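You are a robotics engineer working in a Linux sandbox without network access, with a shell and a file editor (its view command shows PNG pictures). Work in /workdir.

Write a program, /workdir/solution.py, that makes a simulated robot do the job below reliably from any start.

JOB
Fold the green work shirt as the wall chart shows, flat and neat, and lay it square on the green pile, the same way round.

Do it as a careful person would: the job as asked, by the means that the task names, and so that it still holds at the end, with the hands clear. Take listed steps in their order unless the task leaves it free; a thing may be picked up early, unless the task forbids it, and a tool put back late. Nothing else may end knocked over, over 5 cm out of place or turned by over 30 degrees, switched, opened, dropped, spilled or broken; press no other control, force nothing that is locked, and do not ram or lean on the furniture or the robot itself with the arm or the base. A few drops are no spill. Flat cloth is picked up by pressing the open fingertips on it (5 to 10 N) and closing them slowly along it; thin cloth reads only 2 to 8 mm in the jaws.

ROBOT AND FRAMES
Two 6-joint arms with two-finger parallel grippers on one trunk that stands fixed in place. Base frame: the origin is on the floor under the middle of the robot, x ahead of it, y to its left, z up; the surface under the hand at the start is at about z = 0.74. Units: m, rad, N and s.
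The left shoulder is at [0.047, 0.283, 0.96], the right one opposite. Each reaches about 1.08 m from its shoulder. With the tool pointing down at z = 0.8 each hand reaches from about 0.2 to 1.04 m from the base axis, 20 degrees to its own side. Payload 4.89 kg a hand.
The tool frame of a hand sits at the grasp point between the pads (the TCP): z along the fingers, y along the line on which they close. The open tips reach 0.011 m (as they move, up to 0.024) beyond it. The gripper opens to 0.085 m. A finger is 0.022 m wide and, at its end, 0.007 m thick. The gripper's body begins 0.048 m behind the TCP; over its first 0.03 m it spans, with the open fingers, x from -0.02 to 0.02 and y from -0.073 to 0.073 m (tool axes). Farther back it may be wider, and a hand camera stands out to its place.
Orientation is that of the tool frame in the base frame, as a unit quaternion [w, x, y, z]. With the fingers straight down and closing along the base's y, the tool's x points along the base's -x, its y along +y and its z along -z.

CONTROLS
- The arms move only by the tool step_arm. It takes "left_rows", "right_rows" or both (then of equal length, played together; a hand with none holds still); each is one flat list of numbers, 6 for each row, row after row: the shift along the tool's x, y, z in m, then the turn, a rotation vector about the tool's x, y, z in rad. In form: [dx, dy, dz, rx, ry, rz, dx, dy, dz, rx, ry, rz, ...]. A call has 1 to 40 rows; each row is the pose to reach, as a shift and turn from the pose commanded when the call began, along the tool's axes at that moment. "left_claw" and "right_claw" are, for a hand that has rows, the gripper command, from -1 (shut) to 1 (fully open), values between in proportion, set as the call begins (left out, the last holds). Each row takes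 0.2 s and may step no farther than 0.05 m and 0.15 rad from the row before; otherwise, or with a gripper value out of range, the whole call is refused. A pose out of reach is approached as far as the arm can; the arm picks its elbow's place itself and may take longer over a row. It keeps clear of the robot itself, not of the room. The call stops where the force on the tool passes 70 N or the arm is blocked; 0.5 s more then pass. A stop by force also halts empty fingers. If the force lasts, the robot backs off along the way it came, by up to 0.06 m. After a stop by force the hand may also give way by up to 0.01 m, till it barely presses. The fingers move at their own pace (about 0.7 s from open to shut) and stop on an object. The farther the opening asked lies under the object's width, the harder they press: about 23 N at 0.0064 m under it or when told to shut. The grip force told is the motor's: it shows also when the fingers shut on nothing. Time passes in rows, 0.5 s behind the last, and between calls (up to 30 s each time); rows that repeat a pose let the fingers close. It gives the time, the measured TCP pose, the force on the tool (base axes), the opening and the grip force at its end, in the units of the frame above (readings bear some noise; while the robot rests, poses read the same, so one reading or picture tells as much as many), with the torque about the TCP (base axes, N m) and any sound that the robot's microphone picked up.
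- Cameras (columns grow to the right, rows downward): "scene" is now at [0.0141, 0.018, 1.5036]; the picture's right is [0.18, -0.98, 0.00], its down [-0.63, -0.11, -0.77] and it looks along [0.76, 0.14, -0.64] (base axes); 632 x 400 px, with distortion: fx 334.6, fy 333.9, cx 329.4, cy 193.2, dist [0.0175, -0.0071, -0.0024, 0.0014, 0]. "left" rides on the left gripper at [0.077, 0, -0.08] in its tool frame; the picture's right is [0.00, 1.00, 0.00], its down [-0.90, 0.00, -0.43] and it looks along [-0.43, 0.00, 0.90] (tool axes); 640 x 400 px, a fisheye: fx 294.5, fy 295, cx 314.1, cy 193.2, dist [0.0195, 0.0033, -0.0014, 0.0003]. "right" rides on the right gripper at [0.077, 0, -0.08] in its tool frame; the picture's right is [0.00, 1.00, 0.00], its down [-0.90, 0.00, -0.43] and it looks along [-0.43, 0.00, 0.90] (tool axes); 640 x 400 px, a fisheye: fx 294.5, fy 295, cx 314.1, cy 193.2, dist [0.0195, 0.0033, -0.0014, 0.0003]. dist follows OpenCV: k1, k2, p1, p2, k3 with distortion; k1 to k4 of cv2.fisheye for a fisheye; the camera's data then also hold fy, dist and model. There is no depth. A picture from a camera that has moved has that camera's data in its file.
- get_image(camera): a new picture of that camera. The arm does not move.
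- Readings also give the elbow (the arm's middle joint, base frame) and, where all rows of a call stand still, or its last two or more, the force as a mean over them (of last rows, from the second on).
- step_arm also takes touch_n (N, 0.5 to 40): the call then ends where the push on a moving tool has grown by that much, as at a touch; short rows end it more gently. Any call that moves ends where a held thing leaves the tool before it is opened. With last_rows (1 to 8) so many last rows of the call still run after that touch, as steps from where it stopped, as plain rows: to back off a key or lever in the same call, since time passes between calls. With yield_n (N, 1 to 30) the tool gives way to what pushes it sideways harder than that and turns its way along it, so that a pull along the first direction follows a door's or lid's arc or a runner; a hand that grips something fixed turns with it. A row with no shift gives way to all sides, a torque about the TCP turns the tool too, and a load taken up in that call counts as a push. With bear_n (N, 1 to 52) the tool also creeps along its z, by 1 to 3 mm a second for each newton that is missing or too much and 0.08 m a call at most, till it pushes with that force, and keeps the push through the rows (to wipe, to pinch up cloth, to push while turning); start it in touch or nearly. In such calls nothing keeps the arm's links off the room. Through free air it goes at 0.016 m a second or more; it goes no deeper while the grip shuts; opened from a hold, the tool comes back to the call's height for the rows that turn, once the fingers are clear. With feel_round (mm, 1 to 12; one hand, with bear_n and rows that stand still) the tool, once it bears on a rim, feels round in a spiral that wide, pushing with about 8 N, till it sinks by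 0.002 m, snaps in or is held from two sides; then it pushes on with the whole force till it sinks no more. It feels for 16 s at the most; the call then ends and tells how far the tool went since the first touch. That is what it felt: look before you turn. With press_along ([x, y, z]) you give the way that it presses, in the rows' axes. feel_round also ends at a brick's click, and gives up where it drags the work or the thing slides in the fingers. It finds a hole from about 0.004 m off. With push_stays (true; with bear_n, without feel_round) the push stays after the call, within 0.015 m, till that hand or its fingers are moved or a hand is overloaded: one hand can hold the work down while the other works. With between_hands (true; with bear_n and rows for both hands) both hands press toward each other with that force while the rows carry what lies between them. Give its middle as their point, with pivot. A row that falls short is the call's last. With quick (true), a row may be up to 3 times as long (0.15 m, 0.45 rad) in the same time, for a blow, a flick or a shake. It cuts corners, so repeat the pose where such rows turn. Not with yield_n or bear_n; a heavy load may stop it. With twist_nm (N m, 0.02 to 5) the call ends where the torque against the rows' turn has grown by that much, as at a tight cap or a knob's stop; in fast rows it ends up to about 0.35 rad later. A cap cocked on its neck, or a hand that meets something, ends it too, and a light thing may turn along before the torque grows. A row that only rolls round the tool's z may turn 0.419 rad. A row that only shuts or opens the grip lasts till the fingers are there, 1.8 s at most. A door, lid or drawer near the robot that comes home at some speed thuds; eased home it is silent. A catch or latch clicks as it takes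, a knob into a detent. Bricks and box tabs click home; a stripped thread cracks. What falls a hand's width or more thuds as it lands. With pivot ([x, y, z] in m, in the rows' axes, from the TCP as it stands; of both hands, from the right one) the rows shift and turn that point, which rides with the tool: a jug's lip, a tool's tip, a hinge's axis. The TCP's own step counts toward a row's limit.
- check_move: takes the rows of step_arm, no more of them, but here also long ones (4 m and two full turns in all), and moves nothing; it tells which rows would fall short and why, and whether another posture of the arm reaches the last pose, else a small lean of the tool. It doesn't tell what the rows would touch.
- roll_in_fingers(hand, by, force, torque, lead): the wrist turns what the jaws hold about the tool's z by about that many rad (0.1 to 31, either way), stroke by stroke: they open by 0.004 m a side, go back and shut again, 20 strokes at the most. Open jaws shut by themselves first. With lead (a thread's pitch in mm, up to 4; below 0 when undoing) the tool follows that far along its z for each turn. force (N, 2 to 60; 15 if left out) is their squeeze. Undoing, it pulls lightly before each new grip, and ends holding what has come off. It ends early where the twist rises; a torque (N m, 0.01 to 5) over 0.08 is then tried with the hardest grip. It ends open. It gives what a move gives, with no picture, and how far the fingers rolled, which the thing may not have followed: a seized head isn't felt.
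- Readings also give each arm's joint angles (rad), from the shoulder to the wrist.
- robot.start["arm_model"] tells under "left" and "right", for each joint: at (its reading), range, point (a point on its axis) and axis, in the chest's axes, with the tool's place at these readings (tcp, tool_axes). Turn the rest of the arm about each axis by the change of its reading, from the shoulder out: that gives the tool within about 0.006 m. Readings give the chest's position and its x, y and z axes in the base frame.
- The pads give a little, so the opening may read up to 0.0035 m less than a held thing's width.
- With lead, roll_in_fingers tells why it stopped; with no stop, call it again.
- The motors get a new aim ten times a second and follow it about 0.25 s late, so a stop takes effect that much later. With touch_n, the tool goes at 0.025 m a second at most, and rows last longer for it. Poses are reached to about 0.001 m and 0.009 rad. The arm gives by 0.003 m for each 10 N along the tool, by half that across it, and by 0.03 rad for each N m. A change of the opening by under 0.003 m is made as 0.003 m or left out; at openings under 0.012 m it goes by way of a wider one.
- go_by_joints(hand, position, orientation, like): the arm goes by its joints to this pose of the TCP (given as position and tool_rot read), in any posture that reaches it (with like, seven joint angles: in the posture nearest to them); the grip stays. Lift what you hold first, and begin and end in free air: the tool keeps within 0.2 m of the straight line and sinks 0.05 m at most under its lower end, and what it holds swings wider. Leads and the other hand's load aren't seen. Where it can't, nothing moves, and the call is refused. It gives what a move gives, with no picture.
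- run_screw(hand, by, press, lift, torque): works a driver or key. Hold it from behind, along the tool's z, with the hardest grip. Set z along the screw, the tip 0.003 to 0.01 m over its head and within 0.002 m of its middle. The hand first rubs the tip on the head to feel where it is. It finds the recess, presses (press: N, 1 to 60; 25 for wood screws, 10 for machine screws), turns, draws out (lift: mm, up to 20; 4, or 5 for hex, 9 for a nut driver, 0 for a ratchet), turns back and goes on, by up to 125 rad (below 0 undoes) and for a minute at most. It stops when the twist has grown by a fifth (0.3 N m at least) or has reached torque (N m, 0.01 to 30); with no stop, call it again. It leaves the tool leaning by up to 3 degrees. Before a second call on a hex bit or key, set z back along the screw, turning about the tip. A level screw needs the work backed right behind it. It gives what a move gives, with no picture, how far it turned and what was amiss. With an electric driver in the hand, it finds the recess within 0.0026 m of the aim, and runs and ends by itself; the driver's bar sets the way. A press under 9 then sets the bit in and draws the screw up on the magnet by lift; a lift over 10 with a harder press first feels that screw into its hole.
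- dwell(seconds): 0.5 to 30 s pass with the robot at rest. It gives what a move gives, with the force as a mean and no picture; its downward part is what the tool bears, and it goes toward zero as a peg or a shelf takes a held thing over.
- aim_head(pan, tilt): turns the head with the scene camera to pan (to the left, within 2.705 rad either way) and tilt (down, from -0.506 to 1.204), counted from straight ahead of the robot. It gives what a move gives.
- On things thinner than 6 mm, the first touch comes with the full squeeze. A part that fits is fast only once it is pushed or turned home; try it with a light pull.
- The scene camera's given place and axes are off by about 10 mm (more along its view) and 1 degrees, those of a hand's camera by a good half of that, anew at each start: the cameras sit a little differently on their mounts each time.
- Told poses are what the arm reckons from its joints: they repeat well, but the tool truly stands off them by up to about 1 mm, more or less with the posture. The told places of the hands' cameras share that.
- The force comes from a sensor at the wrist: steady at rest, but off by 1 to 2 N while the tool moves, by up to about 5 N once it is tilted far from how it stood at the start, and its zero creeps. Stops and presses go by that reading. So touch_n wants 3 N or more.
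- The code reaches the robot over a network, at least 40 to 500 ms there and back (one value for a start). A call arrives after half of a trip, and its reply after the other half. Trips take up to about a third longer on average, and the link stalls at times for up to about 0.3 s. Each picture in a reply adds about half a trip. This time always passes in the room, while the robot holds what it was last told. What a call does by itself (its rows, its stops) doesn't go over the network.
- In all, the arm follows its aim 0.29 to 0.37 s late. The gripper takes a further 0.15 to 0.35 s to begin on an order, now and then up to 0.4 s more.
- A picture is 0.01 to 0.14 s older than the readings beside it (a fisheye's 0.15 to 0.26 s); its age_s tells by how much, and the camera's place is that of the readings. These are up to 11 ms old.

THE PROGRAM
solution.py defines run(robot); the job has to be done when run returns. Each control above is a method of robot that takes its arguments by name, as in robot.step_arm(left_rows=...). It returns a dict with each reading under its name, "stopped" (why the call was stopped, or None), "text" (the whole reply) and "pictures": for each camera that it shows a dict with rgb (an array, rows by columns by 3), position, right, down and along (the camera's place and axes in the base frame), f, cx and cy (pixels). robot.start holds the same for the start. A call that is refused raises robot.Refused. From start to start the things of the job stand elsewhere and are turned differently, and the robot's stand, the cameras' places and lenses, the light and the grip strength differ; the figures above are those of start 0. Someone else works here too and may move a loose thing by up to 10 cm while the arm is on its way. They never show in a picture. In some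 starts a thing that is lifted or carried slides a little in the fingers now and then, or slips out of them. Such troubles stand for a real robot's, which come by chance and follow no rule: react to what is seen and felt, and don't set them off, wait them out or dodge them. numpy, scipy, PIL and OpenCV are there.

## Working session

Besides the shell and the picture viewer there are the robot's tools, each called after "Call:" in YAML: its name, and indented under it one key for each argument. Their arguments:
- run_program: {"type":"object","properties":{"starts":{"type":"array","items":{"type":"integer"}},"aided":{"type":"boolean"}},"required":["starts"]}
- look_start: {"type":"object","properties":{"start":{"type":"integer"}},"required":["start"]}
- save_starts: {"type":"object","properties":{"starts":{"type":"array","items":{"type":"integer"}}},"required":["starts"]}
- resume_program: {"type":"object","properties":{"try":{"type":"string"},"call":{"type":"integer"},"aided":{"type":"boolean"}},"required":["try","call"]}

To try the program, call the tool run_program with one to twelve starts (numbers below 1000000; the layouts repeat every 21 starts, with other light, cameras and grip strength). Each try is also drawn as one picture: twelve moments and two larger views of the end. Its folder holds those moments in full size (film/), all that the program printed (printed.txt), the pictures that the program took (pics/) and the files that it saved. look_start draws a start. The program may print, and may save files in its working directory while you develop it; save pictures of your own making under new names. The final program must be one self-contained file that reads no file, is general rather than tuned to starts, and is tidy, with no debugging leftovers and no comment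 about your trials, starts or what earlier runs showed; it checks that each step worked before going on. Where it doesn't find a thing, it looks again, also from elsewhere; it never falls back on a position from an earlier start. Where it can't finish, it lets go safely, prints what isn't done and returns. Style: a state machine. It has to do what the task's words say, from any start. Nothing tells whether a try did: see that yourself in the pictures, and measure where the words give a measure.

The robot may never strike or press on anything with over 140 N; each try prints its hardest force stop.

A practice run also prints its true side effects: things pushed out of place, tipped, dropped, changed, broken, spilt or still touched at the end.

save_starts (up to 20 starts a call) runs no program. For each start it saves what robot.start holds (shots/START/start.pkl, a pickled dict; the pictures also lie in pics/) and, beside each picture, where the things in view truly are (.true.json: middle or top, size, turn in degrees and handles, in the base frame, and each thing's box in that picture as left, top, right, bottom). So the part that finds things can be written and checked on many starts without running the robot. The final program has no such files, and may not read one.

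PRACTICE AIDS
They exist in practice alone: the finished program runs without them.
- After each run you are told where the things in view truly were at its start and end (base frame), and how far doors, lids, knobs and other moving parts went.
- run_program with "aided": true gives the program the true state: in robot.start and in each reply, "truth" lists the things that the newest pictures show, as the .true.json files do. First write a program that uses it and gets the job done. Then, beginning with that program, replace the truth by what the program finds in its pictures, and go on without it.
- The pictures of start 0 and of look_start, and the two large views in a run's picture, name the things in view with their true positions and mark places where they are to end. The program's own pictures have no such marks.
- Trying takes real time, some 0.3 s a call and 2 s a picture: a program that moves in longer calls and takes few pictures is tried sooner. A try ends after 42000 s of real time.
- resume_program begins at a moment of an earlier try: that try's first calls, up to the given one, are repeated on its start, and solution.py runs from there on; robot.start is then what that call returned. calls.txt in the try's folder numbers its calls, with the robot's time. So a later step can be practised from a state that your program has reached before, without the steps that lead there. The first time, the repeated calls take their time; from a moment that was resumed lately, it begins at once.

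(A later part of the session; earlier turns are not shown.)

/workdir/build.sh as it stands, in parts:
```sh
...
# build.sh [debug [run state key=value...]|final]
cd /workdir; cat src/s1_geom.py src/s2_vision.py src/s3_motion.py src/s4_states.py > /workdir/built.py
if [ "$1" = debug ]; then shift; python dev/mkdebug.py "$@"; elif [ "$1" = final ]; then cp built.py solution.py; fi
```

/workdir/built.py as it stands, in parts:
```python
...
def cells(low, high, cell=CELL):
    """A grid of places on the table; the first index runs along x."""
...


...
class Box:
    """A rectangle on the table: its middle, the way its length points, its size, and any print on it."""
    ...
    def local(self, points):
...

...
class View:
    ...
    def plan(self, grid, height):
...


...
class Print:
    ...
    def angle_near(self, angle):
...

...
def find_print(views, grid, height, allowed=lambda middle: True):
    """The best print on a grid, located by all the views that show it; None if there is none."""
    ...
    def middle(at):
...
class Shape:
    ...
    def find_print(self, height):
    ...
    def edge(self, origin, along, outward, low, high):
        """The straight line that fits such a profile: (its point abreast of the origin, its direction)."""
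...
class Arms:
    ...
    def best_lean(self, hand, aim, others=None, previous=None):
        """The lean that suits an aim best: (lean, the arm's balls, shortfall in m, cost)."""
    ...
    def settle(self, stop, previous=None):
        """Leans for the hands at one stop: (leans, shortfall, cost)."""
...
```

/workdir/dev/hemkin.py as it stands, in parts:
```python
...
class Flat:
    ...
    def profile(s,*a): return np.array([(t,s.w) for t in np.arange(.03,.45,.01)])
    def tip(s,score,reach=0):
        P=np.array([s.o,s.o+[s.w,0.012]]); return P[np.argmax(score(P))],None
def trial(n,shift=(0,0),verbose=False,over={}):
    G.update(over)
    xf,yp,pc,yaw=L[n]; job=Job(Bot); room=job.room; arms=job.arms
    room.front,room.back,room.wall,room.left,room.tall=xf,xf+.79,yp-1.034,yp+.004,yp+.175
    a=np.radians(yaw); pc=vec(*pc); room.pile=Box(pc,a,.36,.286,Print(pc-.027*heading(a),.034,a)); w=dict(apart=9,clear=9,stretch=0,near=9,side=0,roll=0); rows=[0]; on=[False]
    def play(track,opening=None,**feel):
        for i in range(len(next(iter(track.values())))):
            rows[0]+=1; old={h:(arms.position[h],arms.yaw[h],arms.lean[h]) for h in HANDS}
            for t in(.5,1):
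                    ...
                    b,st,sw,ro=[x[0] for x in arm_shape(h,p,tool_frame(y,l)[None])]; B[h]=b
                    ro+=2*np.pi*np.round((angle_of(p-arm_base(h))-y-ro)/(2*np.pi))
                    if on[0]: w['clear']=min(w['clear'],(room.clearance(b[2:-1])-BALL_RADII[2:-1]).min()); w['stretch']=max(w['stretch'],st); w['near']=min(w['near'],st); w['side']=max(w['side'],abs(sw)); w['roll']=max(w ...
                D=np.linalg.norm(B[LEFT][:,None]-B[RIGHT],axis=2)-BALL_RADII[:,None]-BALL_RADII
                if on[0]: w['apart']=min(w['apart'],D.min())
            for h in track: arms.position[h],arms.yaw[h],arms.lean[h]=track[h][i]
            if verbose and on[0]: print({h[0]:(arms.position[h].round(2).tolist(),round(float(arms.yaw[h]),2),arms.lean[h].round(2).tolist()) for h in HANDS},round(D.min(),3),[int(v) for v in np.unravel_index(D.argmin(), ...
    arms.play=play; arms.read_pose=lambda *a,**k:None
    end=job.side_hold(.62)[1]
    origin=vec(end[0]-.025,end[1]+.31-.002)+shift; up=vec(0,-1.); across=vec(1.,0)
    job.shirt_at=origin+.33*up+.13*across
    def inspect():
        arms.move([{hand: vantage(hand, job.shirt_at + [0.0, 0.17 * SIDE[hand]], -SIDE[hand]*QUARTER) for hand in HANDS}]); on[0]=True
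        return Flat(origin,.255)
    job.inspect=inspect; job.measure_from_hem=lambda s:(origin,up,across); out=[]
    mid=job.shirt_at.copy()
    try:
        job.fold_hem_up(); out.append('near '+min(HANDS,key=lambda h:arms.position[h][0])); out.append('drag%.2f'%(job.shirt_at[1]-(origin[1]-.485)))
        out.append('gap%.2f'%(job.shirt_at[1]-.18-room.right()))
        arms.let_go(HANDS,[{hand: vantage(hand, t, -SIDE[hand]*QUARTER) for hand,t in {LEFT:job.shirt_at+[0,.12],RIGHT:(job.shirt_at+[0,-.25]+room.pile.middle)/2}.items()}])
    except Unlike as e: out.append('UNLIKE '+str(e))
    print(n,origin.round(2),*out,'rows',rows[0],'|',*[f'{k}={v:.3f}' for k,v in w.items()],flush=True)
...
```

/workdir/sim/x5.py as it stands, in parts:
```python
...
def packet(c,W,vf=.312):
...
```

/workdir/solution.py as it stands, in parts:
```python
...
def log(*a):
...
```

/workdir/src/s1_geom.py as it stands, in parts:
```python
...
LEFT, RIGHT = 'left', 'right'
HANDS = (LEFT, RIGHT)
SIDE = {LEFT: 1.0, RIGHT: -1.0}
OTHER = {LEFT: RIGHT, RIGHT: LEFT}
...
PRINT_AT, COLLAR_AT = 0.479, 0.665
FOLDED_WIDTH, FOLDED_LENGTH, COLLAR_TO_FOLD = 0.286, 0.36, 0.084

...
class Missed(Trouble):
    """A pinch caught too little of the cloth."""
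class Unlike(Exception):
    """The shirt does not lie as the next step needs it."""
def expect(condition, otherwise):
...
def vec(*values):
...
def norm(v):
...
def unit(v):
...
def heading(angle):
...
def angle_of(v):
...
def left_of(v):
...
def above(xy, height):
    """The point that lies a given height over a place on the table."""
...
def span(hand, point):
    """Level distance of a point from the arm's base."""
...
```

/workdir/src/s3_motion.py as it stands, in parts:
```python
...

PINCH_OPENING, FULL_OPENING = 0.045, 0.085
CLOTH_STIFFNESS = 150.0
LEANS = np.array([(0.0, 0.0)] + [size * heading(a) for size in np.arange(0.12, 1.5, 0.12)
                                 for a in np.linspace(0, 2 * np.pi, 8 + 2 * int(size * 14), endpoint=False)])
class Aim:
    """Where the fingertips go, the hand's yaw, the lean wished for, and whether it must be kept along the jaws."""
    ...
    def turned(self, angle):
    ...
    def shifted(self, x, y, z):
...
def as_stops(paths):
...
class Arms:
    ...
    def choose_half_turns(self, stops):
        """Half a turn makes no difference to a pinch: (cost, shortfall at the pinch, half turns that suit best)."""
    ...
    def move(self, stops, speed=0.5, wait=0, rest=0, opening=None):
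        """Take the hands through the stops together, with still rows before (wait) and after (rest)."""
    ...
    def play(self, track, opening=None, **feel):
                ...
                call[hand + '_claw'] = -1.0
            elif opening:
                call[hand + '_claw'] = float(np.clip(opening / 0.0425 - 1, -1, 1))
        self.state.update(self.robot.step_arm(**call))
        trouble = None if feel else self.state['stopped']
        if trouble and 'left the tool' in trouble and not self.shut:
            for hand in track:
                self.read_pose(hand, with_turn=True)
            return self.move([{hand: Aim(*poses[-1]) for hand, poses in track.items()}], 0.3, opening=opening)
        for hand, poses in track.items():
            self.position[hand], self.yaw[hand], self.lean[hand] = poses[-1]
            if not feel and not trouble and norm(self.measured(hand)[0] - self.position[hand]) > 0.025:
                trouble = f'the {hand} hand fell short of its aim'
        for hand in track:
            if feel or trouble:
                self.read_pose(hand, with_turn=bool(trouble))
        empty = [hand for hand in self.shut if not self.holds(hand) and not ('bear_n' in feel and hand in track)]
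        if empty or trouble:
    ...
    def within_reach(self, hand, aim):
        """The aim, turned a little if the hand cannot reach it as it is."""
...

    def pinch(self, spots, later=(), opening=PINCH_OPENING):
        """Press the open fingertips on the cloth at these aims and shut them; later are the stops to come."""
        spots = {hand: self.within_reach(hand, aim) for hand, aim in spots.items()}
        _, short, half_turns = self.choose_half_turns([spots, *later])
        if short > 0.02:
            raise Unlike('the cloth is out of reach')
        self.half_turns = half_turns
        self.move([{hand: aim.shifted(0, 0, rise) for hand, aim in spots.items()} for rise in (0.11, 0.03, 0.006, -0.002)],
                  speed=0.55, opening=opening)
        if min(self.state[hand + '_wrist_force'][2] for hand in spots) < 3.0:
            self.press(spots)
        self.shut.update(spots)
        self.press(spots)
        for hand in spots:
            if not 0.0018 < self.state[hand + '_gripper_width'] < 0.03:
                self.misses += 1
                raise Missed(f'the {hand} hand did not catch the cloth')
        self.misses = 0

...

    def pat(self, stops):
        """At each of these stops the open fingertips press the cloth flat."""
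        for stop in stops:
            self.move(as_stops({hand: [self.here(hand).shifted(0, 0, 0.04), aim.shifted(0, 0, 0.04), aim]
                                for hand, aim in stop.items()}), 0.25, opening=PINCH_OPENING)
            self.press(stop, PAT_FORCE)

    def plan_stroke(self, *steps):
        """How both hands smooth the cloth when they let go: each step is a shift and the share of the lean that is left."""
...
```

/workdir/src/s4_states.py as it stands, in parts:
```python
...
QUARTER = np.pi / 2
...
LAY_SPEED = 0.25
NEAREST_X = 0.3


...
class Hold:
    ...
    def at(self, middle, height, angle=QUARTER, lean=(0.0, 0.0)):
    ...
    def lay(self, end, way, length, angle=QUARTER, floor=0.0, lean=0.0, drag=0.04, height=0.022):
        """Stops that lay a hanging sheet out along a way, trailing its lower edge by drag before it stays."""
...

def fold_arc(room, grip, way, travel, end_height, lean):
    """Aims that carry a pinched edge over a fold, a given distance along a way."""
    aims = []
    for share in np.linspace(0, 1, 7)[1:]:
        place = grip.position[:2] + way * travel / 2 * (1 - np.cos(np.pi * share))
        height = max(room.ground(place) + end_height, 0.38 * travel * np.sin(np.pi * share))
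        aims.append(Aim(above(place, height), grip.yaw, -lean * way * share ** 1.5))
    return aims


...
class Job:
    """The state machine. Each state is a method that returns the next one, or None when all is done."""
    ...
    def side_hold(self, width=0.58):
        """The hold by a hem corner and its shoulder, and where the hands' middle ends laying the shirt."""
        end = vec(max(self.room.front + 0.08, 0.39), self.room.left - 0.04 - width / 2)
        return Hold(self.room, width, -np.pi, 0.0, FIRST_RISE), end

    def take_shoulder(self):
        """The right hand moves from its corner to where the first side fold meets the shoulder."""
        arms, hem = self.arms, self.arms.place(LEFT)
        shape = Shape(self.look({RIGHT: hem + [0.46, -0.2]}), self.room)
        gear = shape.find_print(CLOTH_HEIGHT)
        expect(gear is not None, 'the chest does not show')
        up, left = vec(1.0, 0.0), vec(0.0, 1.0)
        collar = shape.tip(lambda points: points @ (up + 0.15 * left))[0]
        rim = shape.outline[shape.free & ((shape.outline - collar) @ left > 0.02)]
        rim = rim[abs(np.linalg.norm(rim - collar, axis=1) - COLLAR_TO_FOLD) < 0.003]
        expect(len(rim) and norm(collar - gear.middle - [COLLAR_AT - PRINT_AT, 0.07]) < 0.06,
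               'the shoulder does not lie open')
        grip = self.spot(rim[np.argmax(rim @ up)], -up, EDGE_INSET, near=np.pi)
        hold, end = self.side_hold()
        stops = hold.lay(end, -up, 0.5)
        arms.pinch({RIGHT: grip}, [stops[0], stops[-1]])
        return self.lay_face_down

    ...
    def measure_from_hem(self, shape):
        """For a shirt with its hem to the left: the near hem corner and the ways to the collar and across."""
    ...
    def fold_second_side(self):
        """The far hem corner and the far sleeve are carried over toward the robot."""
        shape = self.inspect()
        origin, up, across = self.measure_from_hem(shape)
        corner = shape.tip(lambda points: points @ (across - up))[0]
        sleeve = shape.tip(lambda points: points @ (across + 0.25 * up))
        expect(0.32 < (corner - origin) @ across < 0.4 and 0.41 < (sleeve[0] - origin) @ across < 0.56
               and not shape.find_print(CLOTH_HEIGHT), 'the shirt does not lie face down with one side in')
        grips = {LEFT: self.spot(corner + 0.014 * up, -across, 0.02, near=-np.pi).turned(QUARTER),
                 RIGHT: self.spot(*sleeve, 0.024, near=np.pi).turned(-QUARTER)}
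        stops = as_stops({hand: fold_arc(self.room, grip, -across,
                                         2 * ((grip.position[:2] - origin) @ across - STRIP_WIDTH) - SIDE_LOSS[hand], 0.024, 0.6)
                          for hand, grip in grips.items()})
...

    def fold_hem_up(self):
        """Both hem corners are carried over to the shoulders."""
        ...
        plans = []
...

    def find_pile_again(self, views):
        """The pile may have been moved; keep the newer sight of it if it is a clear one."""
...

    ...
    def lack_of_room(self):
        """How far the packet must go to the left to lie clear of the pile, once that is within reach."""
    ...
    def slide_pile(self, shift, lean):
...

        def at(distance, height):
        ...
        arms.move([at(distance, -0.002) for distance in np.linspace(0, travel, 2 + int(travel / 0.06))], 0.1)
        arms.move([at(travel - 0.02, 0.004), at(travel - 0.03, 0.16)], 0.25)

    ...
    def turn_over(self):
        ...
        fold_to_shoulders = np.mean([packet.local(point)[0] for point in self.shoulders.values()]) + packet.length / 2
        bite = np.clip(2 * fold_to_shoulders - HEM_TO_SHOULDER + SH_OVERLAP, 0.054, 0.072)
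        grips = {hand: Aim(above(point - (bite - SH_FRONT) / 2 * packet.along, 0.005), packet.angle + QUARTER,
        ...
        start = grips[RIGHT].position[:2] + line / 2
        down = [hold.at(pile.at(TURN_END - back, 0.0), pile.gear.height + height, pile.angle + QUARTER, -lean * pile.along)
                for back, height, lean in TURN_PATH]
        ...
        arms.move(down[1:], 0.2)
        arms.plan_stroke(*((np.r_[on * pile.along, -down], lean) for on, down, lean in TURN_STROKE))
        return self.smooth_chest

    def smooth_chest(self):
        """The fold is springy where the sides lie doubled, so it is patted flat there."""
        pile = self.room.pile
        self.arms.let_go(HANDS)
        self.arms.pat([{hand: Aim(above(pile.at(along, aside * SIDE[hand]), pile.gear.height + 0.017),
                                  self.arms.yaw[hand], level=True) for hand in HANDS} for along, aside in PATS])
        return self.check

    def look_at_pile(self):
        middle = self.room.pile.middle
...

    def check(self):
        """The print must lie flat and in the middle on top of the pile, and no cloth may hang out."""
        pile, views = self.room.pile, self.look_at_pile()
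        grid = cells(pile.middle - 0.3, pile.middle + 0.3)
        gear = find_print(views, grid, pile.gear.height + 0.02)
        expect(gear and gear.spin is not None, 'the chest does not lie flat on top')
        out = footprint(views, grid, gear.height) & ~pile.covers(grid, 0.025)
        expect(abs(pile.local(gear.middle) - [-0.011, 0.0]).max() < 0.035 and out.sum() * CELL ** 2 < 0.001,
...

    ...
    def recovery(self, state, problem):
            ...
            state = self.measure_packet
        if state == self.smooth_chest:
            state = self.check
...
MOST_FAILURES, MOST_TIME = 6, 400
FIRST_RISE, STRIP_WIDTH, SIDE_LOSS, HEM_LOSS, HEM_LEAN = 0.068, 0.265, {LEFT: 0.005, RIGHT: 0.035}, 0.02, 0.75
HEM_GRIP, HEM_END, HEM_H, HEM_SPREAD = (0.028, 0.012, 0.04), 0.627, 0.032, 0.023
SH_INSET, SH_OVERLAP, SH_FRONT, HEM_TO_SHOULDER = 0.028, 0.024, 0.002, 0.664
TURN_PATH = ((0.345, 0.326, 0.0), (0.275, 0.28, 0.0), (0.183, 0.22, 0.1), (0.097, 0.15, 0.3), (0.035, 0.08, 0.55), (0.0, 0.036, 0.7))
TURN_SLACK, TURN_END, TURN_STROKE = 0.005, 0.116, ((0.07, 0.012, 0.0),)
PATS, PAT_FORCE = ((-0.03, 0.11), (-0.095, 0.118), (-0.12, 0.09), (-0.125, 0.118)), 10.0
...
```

```bash
cd /workdir/dev; cat > f2.py <<'EOF'
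import sys,re,glob,numpy as np
for run in sys.argv[1:]:
  for d in sorted(glob.glob(f'/workdir/runs/{run}*')):
    S=[eval(l,{"array":lambda x:("__arr__",x)}) for l in open(d+'/states.txt')]
    S=[s for s in S if s[1]=='smooth_chest']
    if not S: continue
    n,_,job,room=S[0]; p=room[2]['pile'][2]; P=None; Ts=[]; k=0
    for l in open(d+'/log.txt'):
        m=re.match(r'#(\d+) (\S+)',l)
        if m: k,st=int(m[1]),m[2]
        s=l.strip()
        if s.startswith("T {'name': 'folded green") and k<=n:
            q=eval(s[2:])
            if q['centre'][2]>.76: P=q
        if s.startswith("T {'name': 'green work") and k>=n-2 and st in('turn_over','smooth_chest'): Ts.append((k,eval(s[2:])))
    a=p['angle']; A=np.array([[np.cos(a),np.sin(a)],[-np.sin(a),np.cos(a)]]); c=np.array(p['middle'][1])
    print(d.split('/')[-1],'truth-box',((np.array(P['centre'][:2])-c)@A.T).round(3),'angle truth-box %.1f'%(P['yaw']+90-np.degrees(a)),'hands',[((np.array(job[2]['arms'][2]['position'][h][1][:2])-c)@A.T).round(3) for h in('left','right')])
    for k,T in Ts[:3]+Ts[-1:]:
        C=(np.array(T['corners'])[:,:2]-c)@A.T; C=C[np.lexsort((C[:,1],C[:,0]>0))]
        print('   ',k,C.round(3).tolist(),((np.array(T['neck'][:2])-c)@A.T).round(3),'top %.3f'%(T['top_z']-.779))
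EOF
python f2.py 016 017
```

```text
016_start17 truth-box [0.002 0.002] angle truth-box -0.3 hands [array([0.118, 0.128]), array([ 0.118, -0.128])]
    76 [[-0.27, -0.151], [-0.185, -0.121], [-0.274, 0.147], [-0.25, 0.151]] [-0.272  0.001] top 0.372
    77 [[-0.159, -0.144], [-0.173, 0.13], [0.127, -0.149], [0.122, 0.153]] [0.118 0.   ] top 0.065
    79 [[-0.161, -0.143], [-0.173, 0.13], [0.133, -0.153], [0.137, 0.153]] [ 0.143 -0.001] top 0.052
    127 [[-0.189, -0.14], [-0.19, 0.133], [0.119, -0.161], [0.127, 0.16]] [ 0.114 -0.004] top 0.036
017_start22 truth-box [0.001 0.001] angle truth-box -0.8 hands [array([0.116, 0.114]), array([ 0.116, -0.114])]
    119 [[-0.167, -0.154], [-0.188, 0.132], [0.13, -0.112], [0.117, 0.15]] [0.106 0.02 ] top 0.052
    120 [[-0.166, -0.154], [-0.188, 0.132], [0.13, -0.112], [0.117, 0.15]] [0.106 0.019] top 0.052
    122 [[-0.167, -0.154], [-0.191, 0.129], [0.154, -0.103], [0.131, 0.15]] [0.155 0.022] top 0.043
    131 [[-0.168, -0.153], [-0.188, 0.134], [0.151, -0.103], [0.125, 0.152]] [0.151 0.026] top 0.034
017_start23 truth-box [0.002 0.001] angle truth-box 0.1 hands [array([0.116, 0.12 ]), array([ 0.116, -0.12 ])]
    97 [[-0.179, -0.136], [-0.185, 0.18], [0.124, -0.145], [0.116, 0.141]] [0.109 0.024] top 0.068
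    99 [[-0.179, -0.136], [-0.185, 0.18], [0.124, -0.145], [0.116, 0.141]] [0.109 0.024] top 0.068
    100 [[-0.179, -0.136], [-0.187, 0.179], [0.125, -0.146], [0.123, 0.137]] [0.153 0.022] top 0.048
    109 [[-0.188, -0.126], [-0.181, 0.187], [0.122, -0.147], [0.121, 0.137]] [0.152 0.021] top 0.044
017_start30 truth-box [0.001 0.   ] angle truth-box -0.1 hands [array([0.116, 0.106]), array([ 0.116, -0.106])]
    109 [[-0.141, -0.097], [-0.155, 0.15], [0.133, -0.13], [0.126, 0.138]] [ 0.11  -0.011] top 0.067
    110 [[-0.141, -0.097], [-0.155, 0.15], [0.133, -0.13], [0.126, 0.138]] [ 0.11  -0.011] top 0.067
    111 [[-0.141, -0.097], [-0.155, 0.15], [0.133, -0.13], [0.126, 0.138]] [ 0.11  -0.011] top 0.067
    121 [[-0.152, -0.097], [-0.167, 0.154], [0.127, -0.135], [0.14, 0.147]] [ 0.137 -0.   ] top 0.068
017_start32 truth-box [ 0.001 -0.001] angle truth-box -0.7 hands [array([0.116, 0.115]), array([ 0.116, -0.115])]
    102 [[-0.169, -0.14], [-0.162, 0.084], [0.111, -0.138], [0.12, 0.152]] [0.101 0.014] top 0.078
    103 [[-0.169, -0.14], [-0.162, 0.084], [0.11, -0.139], [0.12, 0.151]] [0.101 0.014] top 0.078
    105 [[-0.167, -0.142], [-0.165, 0.084], [0.16, -0.115], [0.147, 0.148]] [0.167 0.004] top 0.077
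    114 [[-0.171, -0.145], [-0.168, 0.084], [0.161, -0.115], [0.143, 0.147]] [0.166 0.004] top 0.066
017_start34 truth-box [0.002 0.002] angle truth-box -0.0 hands [array([0.116, 0.114]), array([ 0.116, -0.114])]
    92 [[-0.164, -0.161], [-0.198, 0.086], [0.126, -0.138], [0.108, 0.149]] [0.108 0.009] top 0.058
    94 [[-0.165, -0.162], [-0.199, 0.086], [0.147, -0.135], [0.126, 0.137]] [0.149 0.001] top 0.043
    96 [[-0.165, -0.163], [-0.198, 0.086], [0.146, -0.138], [0.126, 0.136]] [ 0.148 -0.002] top 0.043
    103 [[-0.167, -0.162], [-0.188, 0.099], [0.145, -0.138], [0.125, 0.136]] [ 0.148 -0.002] top 0.040
017_start35 truth-box [0.001 0.001] angle truth-box -0.7 hands [array([0.116, 0.113]), array([ 0.116, -0.113])]
    94 [[-0.166, -0.141], [-0.181, 0.127], [0.123, -0.125], [0.126, 0.136]] [0.11  0.024] top 0.054
    95 [[-0.166, -0.141], [-0.181, 0.127], [0.123, -0.125], [0.126, 0.136]] [0.11  0.024] top 0.054
    96 [[-0.167, -0.141], [-0.181, 0.127], [0.123, -0.126], [0.122, 0.139]] [0.11  0.023] top 0.054
    106 [[-0.17, -0.141], [-0.185, 0.127], [0.145, -0.126], [0.132, 0.147]] [0.148 0.014] top 0.040
```

```bash
cd /workdir; cp -r src dev/src_017; python - <<'EOF'
import re
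p='src/s3_motion.py'; s=open(p).read()
s=s.replace("""            return self.move([{hand: Aim(*poses[-1]) for hand, poses in track.items()}], 0.3, opening=opening)
""","""            return self.move([{hand: Aim(*poses[-1]).turned(-self.half_turns[hand]) for hand, poses in track.items()}],
                             0.3, opening=opening)
""")
old=s[s.index("    def pinch(self"):s.index("    def pat(self")]
new='''    def set_down(self, spots, later=(), opening=PINCH_OPENING):
        """Press the open fingertips on the cloth at these aims; later are the stops to come."""
        _, short, half_turns = self.choose_half_turns([spots, *later])
        if short > 0.02:
            raise Unlike('the cloth is out of reach')
        self.half_turns = half_turns
        shorter = TIP_TRAVEL * (opening / FULL_OPENING) ** 2
        self.move([{hand: aim.shifted(0, 0, rise - shorter) for hand, aim in spots.items()}
                   for rise in (0.115, 0.035, 0.01, 0.001)], speed=0.55, opening=opening)
        for _ in range(3):
            if min(self.state[hand + '_wrist_force'][2] for hand in spots) < 4.0:
                self.press(spots, rows=3)

    def pinch(self, spots, later=(), opening=PINCH_OPENING):
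        """Set the fingertips down and shut them on the cloth."""
        self.set_down({hand: self.within_reach(hand, aim) for hand, aim in spots.items()}, later, opening)
        self.shut.update(spots)
        self.press(spots)
        for hand in spots:
            if not 0.0018 < self.state[hand + '_gripper_width'] < 0.03:
                self.misses += 1
                raise Missed(f'the {hand} hand did not catch the cloth')
        self.misses = 0

    def press(self, hands, force=6.5, rows=1, shift=(0.0, 0.0)):
        """Bear on what lies under the fingertips, and slide it by a shift."""
        self.play({hand: [(self.position[hand] + np.r_[shift, 0.0] * row / rows, self.yaw[hand], self.lean[hand])
                          for row in range(1, rows + 1)] for hand in hands}, bear_n=force)

'''
s=s.replace(old,new).replace("PINCH_OPENING, FULL_OPENING = 0.045, 0.085\n","PINCH_OPENING, FULL_OPENING = 0.045, 0.085\nTIP_TRAVEL = 0.013\n")
open(p,'w').write(s)

p='src/s4_states.py'; s=open(p).read()
s=s.replace("def fold_arc(room, grip, way, travel, end_height, lean):","def fold_arc(room, grip, way, travel, top, end_height, lean):")
s=s.replace("0.38 * travel * np.sin(np.pi * share))","top * travel * np.sin(np.pi * share))")
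s=s.replace("SIDE_LOSS[hand], 0.024, 0.6)","SIDE_LOSS[hand], 0.38, 0.024, 0.6)")
old=s[s.index("        up, left = vec(1.0, 0.0), vec(0.0, 1.0)\n        collar"):s.index("        grip = self.spot(rim[np.argmax")]
new='''        up = heading(0.0 if gear.spin is None else gear.angle_near(0.0))
        left = left_of(up)
        collar = shape.tip(lambda points: points @ (up + 0.15 * left) - ((points - gear.middle) @ left < 0.0))[0]
        rim = shape.outline[shape.free & ((shape.outline - collar) @ left > 0.02)]
        rim = rim[abs(np.linalg.norm(rim - collar, axis=1) - COLLAR_TO_FOLD) < 0.003]
        expect(len(rim) and norm(collar - gear.middle - (COLLAR_AT - PRINT_AT) * up - 0.07 * left) < 0.06,
               'the shoulder does not lie open')
'''
s=s.replace(old,new)
s=s.replace("""        stops = hold.lay(end, -up, 0.5)
        arms.pinch({RIGHT: grip}""","""        stops = hold.lay(end, vec(-1.0, 0.0), 0.5)
        arms.pinch({RIGHT: grip}""")
old=s[s.index("    def fold_hem_up"):s.index("    def find_pile_again")]
new='''    def hem_path(self, grips, up, drag):
        """Stops that carry the hem over. Lifting it first draws the whole shirt a given distance toward its hem."""
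        paths = {}
        for hand, grip in grips.items():
            apart = (grip.position - grips[OTHER[hand]].position)[:2]
            taut = grip.shifted(*(unit(apart) * HEM_SPREAD / 2), 0)
            drawn = taut.shifted(*(-drag * up), 0)
            paths[hand] = [taut.shifted(0, 0, 0.015), drawn.shifted(*(HEM_DRAWS * up), HEM_LIFT),
                           *fold_arc(self.room, drawn, up, HEM_TRAVEL - apart @ up, 0.46, HEM_H, HEM_LEAN)[2:]]
        return as_stops(paths)

    def fold_hem_up(self):
        """Both hem corners are carried over to the shoulders, as far from the pile as the arms allow."""
        arms, shape = self.arms, self.inspect()
        origin, up, across = self.measure_from_hem(shape)
        widths = shape.profile(origin, up, across, 0.03, 0.45)[:, 1]
        expect(len(widths) >= 20 and np.percentile(abs(widths - STRIP_WIDTH), 90) < 0.035,
               'the sides are not folded to width')
        up = unit(up + shape.edge(origin, up, across, 0.03, 0.5)[1])
        across = left_of(up)
        corners = [self.spot(shape.tip(lambda points: points @ (sign * across - up))[0] - sign * HEM_GRIP[0] * across,
                             up, HEM_GRIP[1], 0.005).turned(QUARTER) for sign in (-1, 1)]
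        hem = origin + across * STRIP_WIDTH / 2
        self.packet = Box(hem + up * (COLLAR_AT - FOLDED_LENGTH / 2), angle_of(up), FOLDED_LENGTH, STRIP_WIDTH)
        wanted = max(self.lack_of_room(), 1.15 * (span(LEFT, hem + HEM_TRAVEL * up) - 0.98), HEM_DRAWS)
        plans = []
        for grips in (dict(zip(HANDS, corners)), dict(zip(HANDS, corners[::-1]))):
            for drag in np.arange(wanted, 0.06, -0.025):
                stops = self.hem_path(grips, up, drag)
                plans.append((arms.choose_half_turns([grips, stops[1], stops[-1]])[0] - 4 * drag, grips, stops, drag))
        _, grips, stops, drag = min(plans, key=lambda plan: plan[0])
        arms.pinch(grips, [stops[1], stops[-1]], HEM_GRIP[2])
        arms.move(stops, LAY_SPEED)
        arms.plan_stroke((np.r_[HEM_STROKE * up, -0.012], 0.0))
        self.shirt_at = self.packet.at(-drag, 0.0)
        return self.measure_packet

'''
s=s.replace(old,new)
s=s.replace("arms.move([at(travel - 0.02, 0.004), at(travel - 0.03, 0.16)], 0.25)","arms.move([at(travel - 0.02, 0.004), at(travel - 0.03, 0.16)], 0.25, opening=FULL_OPENING)")
s=s.replace("SH_OVERLAP, 0.054, 0.072)","SH_OVERLAP, 0.06, 0.082)")
s=s.replace("pile.at(TURN_END - back, 0.0)","pile.at(FOLD_LANDS + fold_to_shoulders - bite - back, 0.0)")
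s=s.replace("""        arms.plan_stroke(*((np.r_[on * pile.along, -down], lean) for on, down, lean in TURN_STROKE))
        return self.smooth_chest
""","""        arms.plan_stroke((np.r_[(bite + TURN_STROKE[0]) * pile.along, -TURN_STROKE[1]], 0.0))
        return self.draw_collar

    def print_on_pile(self):
        \"\"\"The print of the shirt that lies on the pile, and the views of it.\"\"\"
        pile, views = self.room.pile, self.look_at_pile()
        gear = find_print(views, cells(pile.middle - 0.3, pile.middle + 0.3), pile.gear.height + 0.02)
        expect(gear and gear.spin is not None, 'the chest does not lie flat on top')
        return gear, views

    def draw_collar(self):
        \"\"\"Set on the neck, the fingertips slide it over the pile's collar; the fold rolls along and gives the full length.\"\"\"
        arms, pile, (gear, _) = self.arms, self.room.pile, self.print_on_pile()
        along = heading(gear.angle_near(pile.angle))
        neck = gear.middle + PRINT_TO_NECK * along
        shift = np.clip(pile.local(pile.gear.middle + PRINT_TO_NECK * pile.along) - pile.local(neck), [0.0, -0.02], [0.06, 0.02])
        if shift[0] > 0.008:
            spot = Aim(above(neck - NECK_INSET * along, pile.gear.height + 0.008), pile.angle, level=True)
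            arms.set_down({RIGHT: spot}, opening=NECK_OPENING)
            arms.press([RIGHT], NECK_FORCE, 6, pile.at(shift[0] + NECK_EXTRA, shift[1]) - pile.middle)
        return self.smooth_chest
""")
old=s[s.index("    def smooth_chest"):s.index("    def look_at_pile")]
new='''    def smooth_chest(self):
        """The fold is springy where the sides lie doubled, so it is patted flat there."""
        pile = self.room.pile
        self.arms.pat([{hand: Aim(above(pile.at(along, aside * SIDE[hand]), pile.gear.height + 0.017),
                                  pile.angle - SIDE[hand] * QUARTER, level=True) for hand in HANDS} for along, aside in PATS])
        return self.check

'''
s=s.replace(old,new)
s=s.replace("""        pile, views = self.room.pile, self.look_at_pile()
        grid = cells(pile.middle - 0.3, pile.middle + 0.3)
        gear = find_print(views, grid, pile.gear.height + 0.02)
        expect(gear and gear.spin is not None, 'the chest does not lie flat on top')
        out =""","""        pile, (gear, views) = self.room.pile, self.print_on_pile()
        grid = cells(pile.middle - 0.3, pile.middle + 0.3)
        out =""")
s=s.replace("if state == self.smooth_chest:","if state in (self.draw_collar, self.smooth_chest):")
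old=s[s.index("FIRST_RISE, STRIP_WIDTH, SIDE_LOSS"):s.index("TURN_PATH = ")]
s=s.replace(old,'''FIRST_RISE, STRIP_WIDTH, SIDE_LOSS, HEM_LEAN = 0.052, 0.265, {LEFT: 0.005, RIGHT: 0.035}, 0.75
HEM_GRIP, HEM_TRAVEL, HEM_H, HEM_SPREAD, HEM_STROKE = (0.028, 0.0225, 0.055), 0.548, 0.032, 0.023, 0.08
HEM_LIFT, HEM_DRAWS = 0.27, 0.11
SH_INSET, SH_OVERLAP, SH_FRONT, HEM_TO_SHOULDER = 0.028, 0.036, 0.002, 0.664
PRINT_TO_NECK, NECK_INSET, NECK_OPENING, NECK_FORCE, NECK_EXTRA = 0.2, 0.018, 0.07, 5.0, 0.004
''')
s=s.replace("TURN_SLACK, TURN_END, TURN_STROKE = 0.005, 0.116, ((0.07, 0.012, 0.0),)","TURN_SLACK, FOLD_LANDS, TURN_STROKE = 0.005, -0.183, (0.006, 0.012)")
open(p,'w').write(s)
p='src/s1_geom.py'; s=open(p).read(); s=s.replace("0.286, 0.36, 0.084","0.286, 0.36, 0.07"); open(p,'w').write(s)
EOF
cd dev; python - <<'EOF'
s=open('hemkin.py').read()
s=s.replace("    def tip(s","    def edge(s,o,al,*a): return o,al\n    def tip(s")
s=s.replace("end=job.side_hold(.62)[1]\n    origin=vec(end[0]-.025,end[1]+.31-.002)+shift","end=job.side_hold(.62)[1]\n    origin=vec(end[0]-.025,end[1]+.31-.002)+shift if at is None else vec(*at)").replace("over={}):","over={},at=None):")
s=s.replace("out.append('gap%.2f'","out.append('lack%.2f'%(job.lack_of_room()-(job.shirt_at[1]-job.packet.middle[1]))); out.append('gap%.2f'")
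open('hemkin.py','w').write(s)
EOF
time python hemkin.py "range(21)"
```

```text
0 [0.4  0.39] near right drag0.08 lack0.20 gap0.07 rows 50 | apart=0.028 clear=-0.017 stretch=0.800 near=0.262 side=0.658 roll=1.645
1 [0.44 0.04] near right drag0.31 lack0.00 gap0.29 rows 52 | apart=0.045 clear=0.022 stretch=0.794 near=0.284 side=0.660 roll=2.007
2 [0.36 0.04] near right drag0.31 lack0.00 gap0.26 rows 52 | apart=0.050 clear=0.021 stretch=0.781 near=0.200 side=0.647 roll=2.118
3 [0.36 0.34] near left drag0.07 lack0.17 gap-0.01 rows 50 | apart=0.038 clear=0.009 stretch=0.806 near=0.191 side=0.620 roll=1.709
4 [0.36 0.39] UNLIKE the cloth is out of reach rows 6 | apart=9.000 clear=9.000 stretch=0.000 near=9.000 side=0.000 roll=0.000
5 [0.36 0.34] near left drag0.06 lack0.07 gap-0.02 rows 50 | apart=0.038 clear=0.008 stretch=0.806 near=0.191 side=0.548 roll=1.700
6 [0.4  0.29] near left drag0.06 lack0.25 gap0.02 rows 50 | apart=0.038 clear=0.009 stretch=0.805 near=0.246 side=0.582 roll=1.833
7 [0.36 0.44] UNLIKE the cloth is out of reach rows 6 | apart=9.000 clear=9.000 stretch=0.000 near=9.000 side=0.000 roll=0.000
8 [0.36 0.34] near left drag0.07 lack0.12 gap0.04 rows 50 | apart=0.038 clear=0.008 stretch=0.805 near=0.191 side=0.619 roll=1.758
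9 [ 0.5  -0.01] near right drag0.31 lack0.00 gap0.28 rows 52 | apart=0.048 clear=0.030 stretch=0.794 near=0.309 side=0.715 roll=2.046
10 [0.36 0.34] near left drag0.08 lack0.07 gap-0.02 rows 50 | apart=0.038 clear=0.003 stretch=0.805 near=0.191 side=0.552 roll=1.707
11 [0.44 0.14] near right drag0.29 lack0.00 gap0.19 rows 52 | apart=0.037 clear=0.004 stretch=0.780 near=0.270 side=0.745 roll=1.828
12 [0.36 0.14] near right drag0.24 lack0.08 gap0.19 rows 50 | apart=0.040 clear=0.008 stretch=0.784 near=0.203 side=0.643 roll=1.955
13 [0.36 0.34] near left drag0.09 lack-0.02 gap0.07 rows 50 | apart=0.038 clear=0.006 stretch=0.808 near=0.191 side=0.628 roll=1.761
14 [0.36 0.29] near left drag0.08 lack0.05 gap0.00 rows 50 | apart=0.040 clear=0.009 stretch=0.800 near=0.238 side=0.591 roll=1.812
15 [0.36 0.34] near left drag0.07 lack0.23 gap0.04 rows 50 | apart=0.038 clear=0.009 stretch=0.806 near=0.191 side=0.620 roll=1.728
16 [0.4  0.29] near left drag0.06 lack0.12 gap0.04 rows 51 | apart=0.038 clear=0.011 stretch=0.805 near=0.246 side=0.719 roll=1.869
17 [0.36 0.34] near left drag0.09 lack-0.03 gap0.08 rows 50 | apart=0.038 clear=0.006 stretch=0.808 near=0.191 side=0.628 roll=1.788
18 [0.4  0.39] near right drag0.06 lack0.07 gap-0.02 rows 50 | apart=0.028 clear=-0.017 stretch=0.784 near=0.233 side=0.525 roll=1.578
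19 [0.4  0.29] near left drag0.07 lack0.17 gap0.03 rows 51 | apart=0.038 clear=0.008 stretch=0.801 near=0.246 side=0.658 roll=1.828
20 [0.36 0.29] near left drag0.08 lack0.10 gap0.06 rows 50 | apart=0.040 clear=0.011 stretch=0.801 near=0.238 side=0.591 roll=1.856
real	0m15.826s
user	0m15.772s
sys	0m0.104s
```

```bash
cd /workdir/dev; cat > scan1.py <<'EOF'
src=open('/workdir/dev/endkin.py').read().split("def trial")[0]; exec(src)
job=Job(Bot); arms=job.arms; room=job.room
room.front,room.back,room.wall,room.left,room.tall=.19,1.3,-.9,2.,2.
for near in HANDS:
  for turns in [(0,0),(np.pi,0),(0,np.pi),(-np.pi,0),(-np.pi,np.pi)]:
    print('near',near,'turns L,R',np.round(turns,1))
    for x in(.38,.42,.46,.5,.54):
        row=[]
        for h in(0,.13,.2,.27,.35,.42):
            best=-1
            for y in np.arange(.1,.62,.02):
                stop={hand:Aim(above((x+(0 if hand==near else .215),y),h),t,level=h==0) for hand,t in zip(HANDS,turns)}
                l,s,c=arms.settle(stop)
                if s>0 or c>.6: break
                best=y
            row.append(round(float(best),2))
        print('  ',x,row)
EOF
python scan1.py
```

```text
near left turns L,R [0 0]
   0.38 [0.34, 0.48, 0.46, 0.44, 0.42, 0.38]
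   0.42 [0.32, 0.44, 0.44, 0.42, 0.4, 0.36]
   0.46 [0.3, 0.42, 0.4, 0.4, 0.36, 0.32]
   0.5 [0.24, 0.38, 0.38, 0.36, 0.32, 0.28]
   0.54 [0.2, 0.34, 0.34, 0.32, 0.28, 0.24]
near left turns L,R [3.1 0. ]
   0.38 [-1.0, -1.0, -1.0, -1.0, -1.0, -1.0]
   0.42 [-1.0, -1.0, -1.0, -1.0, -1.0, -1.0]
   0.46 [-1.0, -1.0, -1.0, -1.0, -1.0, -1.0]
   0.5 [-1.0, -1.0, -1.0, -1.0, -1.0, -1.0]
   0.54 [-1.0, -1.0, -1.0, -1.0, -1.0, -1.0]
near left turns L,R [0.  3.1]
   0.38 [0.34, 0.48, 0.46, 0.44, 0.42, 0.38]
   0.42 [0.32, 0.44, 0.44, 0.42, 0.4, 0.36]
   0.46 [0.3, 0.42, 0.42, 0.4, 0.36, 0.34]
   0.5 [0.24, 0.4, 0.38, 0.36, 0.34, 0.3]
   0.54 [0.2, 0.36, 0.34, 0.32, 0.3, 0.26]
near left turns L,R [-3.1  0. ]
   0.38 [0.22, 0.3, 0.3, 0.3, 0.28, 0.26]
   0.42 [0.22, 0.28, 0.26, 0.26, 0.26, 0.24]
   0.46 [0.2, 0.26, 0.26, 0.24, 0.22, 0.22]
   0.5 [0.14, 0.24, 0.24, 0.22, 0.22, 0.16]
   0.54 [0.1, 0.22, 0.22, 0.2, 0.16, -1.0]
near left turns L,R [-3.1  3.1]
   0.38 [0.22, 0.38, 0.38, 0.36, 0.32, 0.32]
   0.42 [0.22, 0.34, 0.32, 0.32, 0.32, 0.3]
   0.46 [0.22, 0.3, 0.3, 0.3, 0.3, 0.28]
   0.5 [0.2, 0.3, 0.3, 0.3, 0.28, 0.26]
   0.54 [0.2, 0.3, 0.28, 0.28, 0.24, 0.22]
near right turns L,R [0 0]
   0.38 [0.22, 0.48, 0.48, 0.46, 0.44, 0.42]
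   0.42 [0.3, 0.5, 0.52, 0.5, 0.46, 0.44]
   0.46 [0.38, 0.5, 0.52, 0.5, 0.48, 0.44]
   0.5 [0.38, 0.5, 0.5, 0.5, 0.46, 0.44]
   0.54 [0.38, 0.5, 0.5, 0.48, 0.46, 0.42]
near right turns L,R [3.1 0. ]
   0.38 [-1.0, -1.0, -1.0, -1.0, -1.0, -1.0]
   0.42 [-1.0, -1.0, -1.0, -1.0, -1.0, -1.0]
   0.46 [-1.0, -1.0, -1.0, -1.0, -1.0, -1.0]
   0.5 [-1.0, -1.0, -1.0, -1.0, -1.0, -1.0]
   0.54 [-1.0, -1.0, -1.0, -1.0, -1.0, -1.0]
near right turns L,R [0.  3.1]
   0.38 [0.16, 0.32, 0.34, 0.36, 0.38, 0.38]
   0.42 [0.2, 0.38, 0.36, 0.38, 0.38, 0.38]
   0.46 [0.28, 0.46, 0.48, 0.44, 0.44, 0.4]
   0.5 [0.36, 0.5, 0.5, 0.5, 0.46, 0.44]
   0.54 [0.38, 0.5, 0.48, 0.48, 0.46, 0.42]
near right turns L,R [-3.1  0. ]
   0.38 [0.18, 0.28, 0.28, 0.28, 0.28, 0.28]
   0.42 [0.18, 0.34, 0.34, 0.34, 0.34, 0.32]
   0.46 [0.18, 0.36, 0.36, 0.36, 0.32, 0.28]
   0.5 [0.18, 0.36, 0.36, 0.32, 0.32, 0.32]
   0.54 [0.16, 0.22, 0.22, 0.22, 0.22, 0.26]
near right turns L,R [-3.1  3.1]
   0.38 [0.18, 0.28, 0.28, 0.28, 0.28, 0.28]
   0.42 [0.18, 0.34, 0.34, 0.34, 0.24, 0.24]
   0.46 [0.18, 0.36, 0.36, 0.36, 0.34, 0.26]
   0.5 [0.18, 0.36, 0.36, 0.32, 0.32, 0.32]
   0.54 [0.16, 0.22, 0.22, 0.22, 0.22, 0.26]
```

```bash
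cd /workdir/dev; cat > scan2.py <<'EOF'
src=open('/workdir/dev/endkin.py').read().split("def trial")[0]; exec(src)
job=Job(Bot); arms=job.arms; room=job.room
for R in((.19,1.3,-.9,2.,2.),(.19,.98,-.654,.384,.555)):
  room.front,room.back,room.wall,room.left,room.tall=R
  for xl,xr,y,h in((.38,.6,.43,.14),(.38,.595,.4,.27),(.38,.595,.36,.27),(.38,.595,.33,.27),(.38,.595,.3,.27)):
    stop={LEFT:Aim(above((xl,y),h),0),RIGHT:Aim(above((xr,y+.012),h),0)}
    l,s,c=arms.settle(stop); print(R[3],xl,y,h,{k:v.round(2) for k,v in l.items()},round(s,3),round(c,2),[arms.best_lean(k,stop[k])[0].round(2) for k in HANDS])
EOF
python scan2.py
```

```text
2.0 0.38 0.43 0.14 {'left': array([0., 0.]), 'right': array([0.3 , 0.52])} 0.0 0.37 [array([0., 0.]), array([0.3 , 0.52])]
2.0 0.38 0.4 0.27 {'left': array([0., 0.]), 'right': array([0.16, 0.58])} 0.0 0.38 [array([0., 0.]), array([0.42, 0.42])]
2.0 0.38 0.36 0.27 {'left': array([0., 0.]), 'right': array([0.15, 0.46])} 0.0 0.23 [array([0., 0.]), array([0.39, 0.28])]
2.0 0.38 0.33 0.27 {'left': array([0.12, 0.  ]), 'right': array([0.18, 0.31])} 0.0 0.17 [array([0., 0.]), array([0.18, 0.31])]
2.0 0.38 0.3 0.27 {'left': array([0., 0.]), 'right': array([0.06, 0.35])} 0.0 0.13 [array([0., 0.]), array([0.15, 0.19])]
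0.384 0.38 0.43 0.14 {'left': array([0., 0.]), 'right': array([0.3 , 0.52])} 0.0 0.37 [array([0., 0.]), array([0.3 , 0.52])]
0.384 0.38 0.4 0.27 {'left': array([0., 0.]), 'right': array([0.16, 0.58])} 0.0 0.38 [array([0., 0.]), array([0.42, 0.42])]
0.384 0.38 0.36 0.27 {'left': array([0., 0.]), 'right': array([0.15, 0.46])} 0.0 0.23 [array([0., 0.]), array([0.39, 0.28])]
0.384 0.38 0.33 0.27 {'left': array([0.12, 0.  ]), 'right': array([0.18, 0.31])} 0.0 0.17 [array([0., 0.]), array([0.18, 0.31])]
0.384 0.38 0.3 0.27 {'left': array([0., 0.]), 'right': array([0.06, 0.35])} 0.0 0.13 [array([0., 0.]), array([0.15, 0.19])]
```

```bash
cd /workdir; python - <<'EOF'
p='src/s4_states.py'; s=open(p).read()
s=s.replace("drawn.shifted(*(HEM_DRAWS * up), HEM_LIFT),","Aim(drawn.position + [*(HEM_DRAWS * up), HEM_LIFT], grip.yaw),")
s=s.replace("end = vec(max(self.room.front + 0.08, 0.39), self.room.left - 0.04 - width / 2)","end = vec(max(self.room.front + 0.08, 0.39), min(self.room.left - 0.04, LEFTMOST_HEM) - width / 2)")
s=s.replace("NEAREST_X = 0.3\n","NEAREST_X, LEFTMOST_HEM = 0.3, 0.35\n")
open(p,'w').write(s)
EOF
cd dev; python hemkin.py "range(21)"; python hemkin.py "[0,4,18,5,7]" "dict(shift=(-.01,.02))"
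```

```text
0 [0.4  0.35] near right drag0.28 lack0.05 gap0.22 rows 52 | apart=0.030 clear=-0.013 stretch=0.792 near=0.356 side=0.599 roll=1.507
1 [0.44 0.04] near left drag0.31 lack0.00 gap0.29 rows 52 | apart=0.029 clear=0.013 stretch=0.774 near=0.429 side=0.613 roll=2.007
2 [0.36 0.04] near right drag0.31 lack0.00 gap0.26 rows 52 | apart=0.050 clear=0.022 stretch=0.781 near=0.200 side=0.647 roll=2.118
3 [0.36 0.34] near left drag0.20 lack0.05 gap0.12 rows 50 | apart=0.038 clear=0.015 stretch=0.805 near=0.191 side=0.657 roll=1.577
4 [0.36 0.35] near left drag0.14 lack0.00 gap0.05 rows 50 | apart=0.038 clear=0.014 stretch=0.807 near=0.195 side=0.714 roll=1.614
5 [0.36 0.34] near left drag0.14 lack0.00 gap0.05 rows 50 | apart=0.038 clear=0.013 stretch=0.805 near=0.191 side=0.711 roll=1.609
6 [0.4  0.29] near left drag0.24 lack0.08 gap0.19 rows 50 | apart=0.038 clear=0.016 stretch=0.796 near=0.246 side=0.656 roll=1.666
7 [0.36 0.35] near left drag0.13 lack0.00 gap0.05 rows 50 | apart=0.038 clear=0.013 stretch=0.807 near=0.195 side=0.710 roll=1.613
8 [0.36 0.34] near left drag0.20 lack0.00 gap0.16 rows 50 | apart=0.038 clear=0.014 stretch=0.805 near=0.191 side=0.657 roll=1.623
9 [ 0.5  -0.01] near left drag0.31 lack0.00 gap0.28 rows 52 | apart=0.027 clear=0.015 stretch=0.779 near=0.494 side=0.642 roll=2.046
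10 [0.36 0.34] near left drag0.15 lack0.00 gap0.05 rows 50 | apart=0.038 clear=0.016 stretch=0.805 near=0.191 side=0.717 roll=1.625
11 [0.44 0.14] near right drag0.29 lack0.00 gap0.19 rows 52 | apart=0.037 clear=0.018 stretch=0.780 near=0.270 side=0.745 roll=1.828
12 [0.36 0.14] near right drag0.31 lack0.00 gap0.27 rows 52 | apart=0.040 clear=0.013 stretch=0.777 near=0.224 side=0.659 roll=1.881
13 [0.36 0.34] near left drag0.11 lack-0.05 gap0.10 rows 50 | apart=0.038 clear=0.011 stretch=0.805 near=0.191 side=0.599 roll=1.733
14 [0.36 0.29] near left drag0.13 lack0.00 gap0.05 rows 50 | apart=0.040 clear=0.006 stretch=0.787 near=0.238 side=0.624 roll=1.751
15 [0.36 0.34] near left drag0.20 lack0.10 gap0.16 rows 50 | apart=0.038 clear=0.015 stretch=0.805 near=0.191 side=0.657 roll=1.606
16 [0.4  0.29] near left drag0.19 lack0.00 gap0.17 rows 50 | apart=0.038 clear=0.019 stretch=0.791 near=0.246 side=0.711 roll=1.748
17 [0.36 0.34] near left drag0.11 lack-0.05 gap0.10 rows 50 | apart=0.038 clear=0.011 stretch=0.805 near=0.191 side=0.599 roll=1.759
18 [0.4  0.35] near right drag0.18 lack0.00 gap0.05 rows 50 | apart=0.030 clear=-0.013 stretch=0.760 near=0.292 side=0.644 roll=1.504
19 [0.4  0.29] near left drag0.24 lack0.00 gap0.21 rows 50 | apart=0.038 clear=0.018 stretch=0.802 near=0.246 side=0.657 roll=1.666
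20 [0.36 0.29] near left drag0.18 lack0.00 gap0.16 rows 50 | apart=0.040 clear=0.011 stretch=0.794 near=0.238 side=0.708 roll=1.752
0 [0.38 0.37] near right drag0.26 lack0.05 gap0.22 rows 50 | apart=0.024 clear=-0.020 stretch=0.788 near=0.348 side=0.596 roll=1.507
4 [0.36 0.37] near left drag0.12 lack0.00 gap0.05 rows 50 | apart=0.014 clear=0.012 stretch=0.807 near=0.193 side=0.714 roll=1.615
18 [0.38 0.37] near right drag0.16 lack0.00 gap0.05 rows 50 | apart=0.024 clear=-0.020 stretch=0.754 near=0.283 side=0.643 roll=1.504
5 [0.36 0.36] near left drag0.12 lack0.00 gap0.05 rows 50 | apart=0.024 clear=0.015 stretch=0.806 near=0.190 side=0.740 roll=1.609
7 [0.36 0.37] near left drag0.11 lack-0.00 gap0.05 rows 50 | apart=0.014 clear=0.015 stretch=0.807 near=0.193 side=0.740 roll=1.612
```

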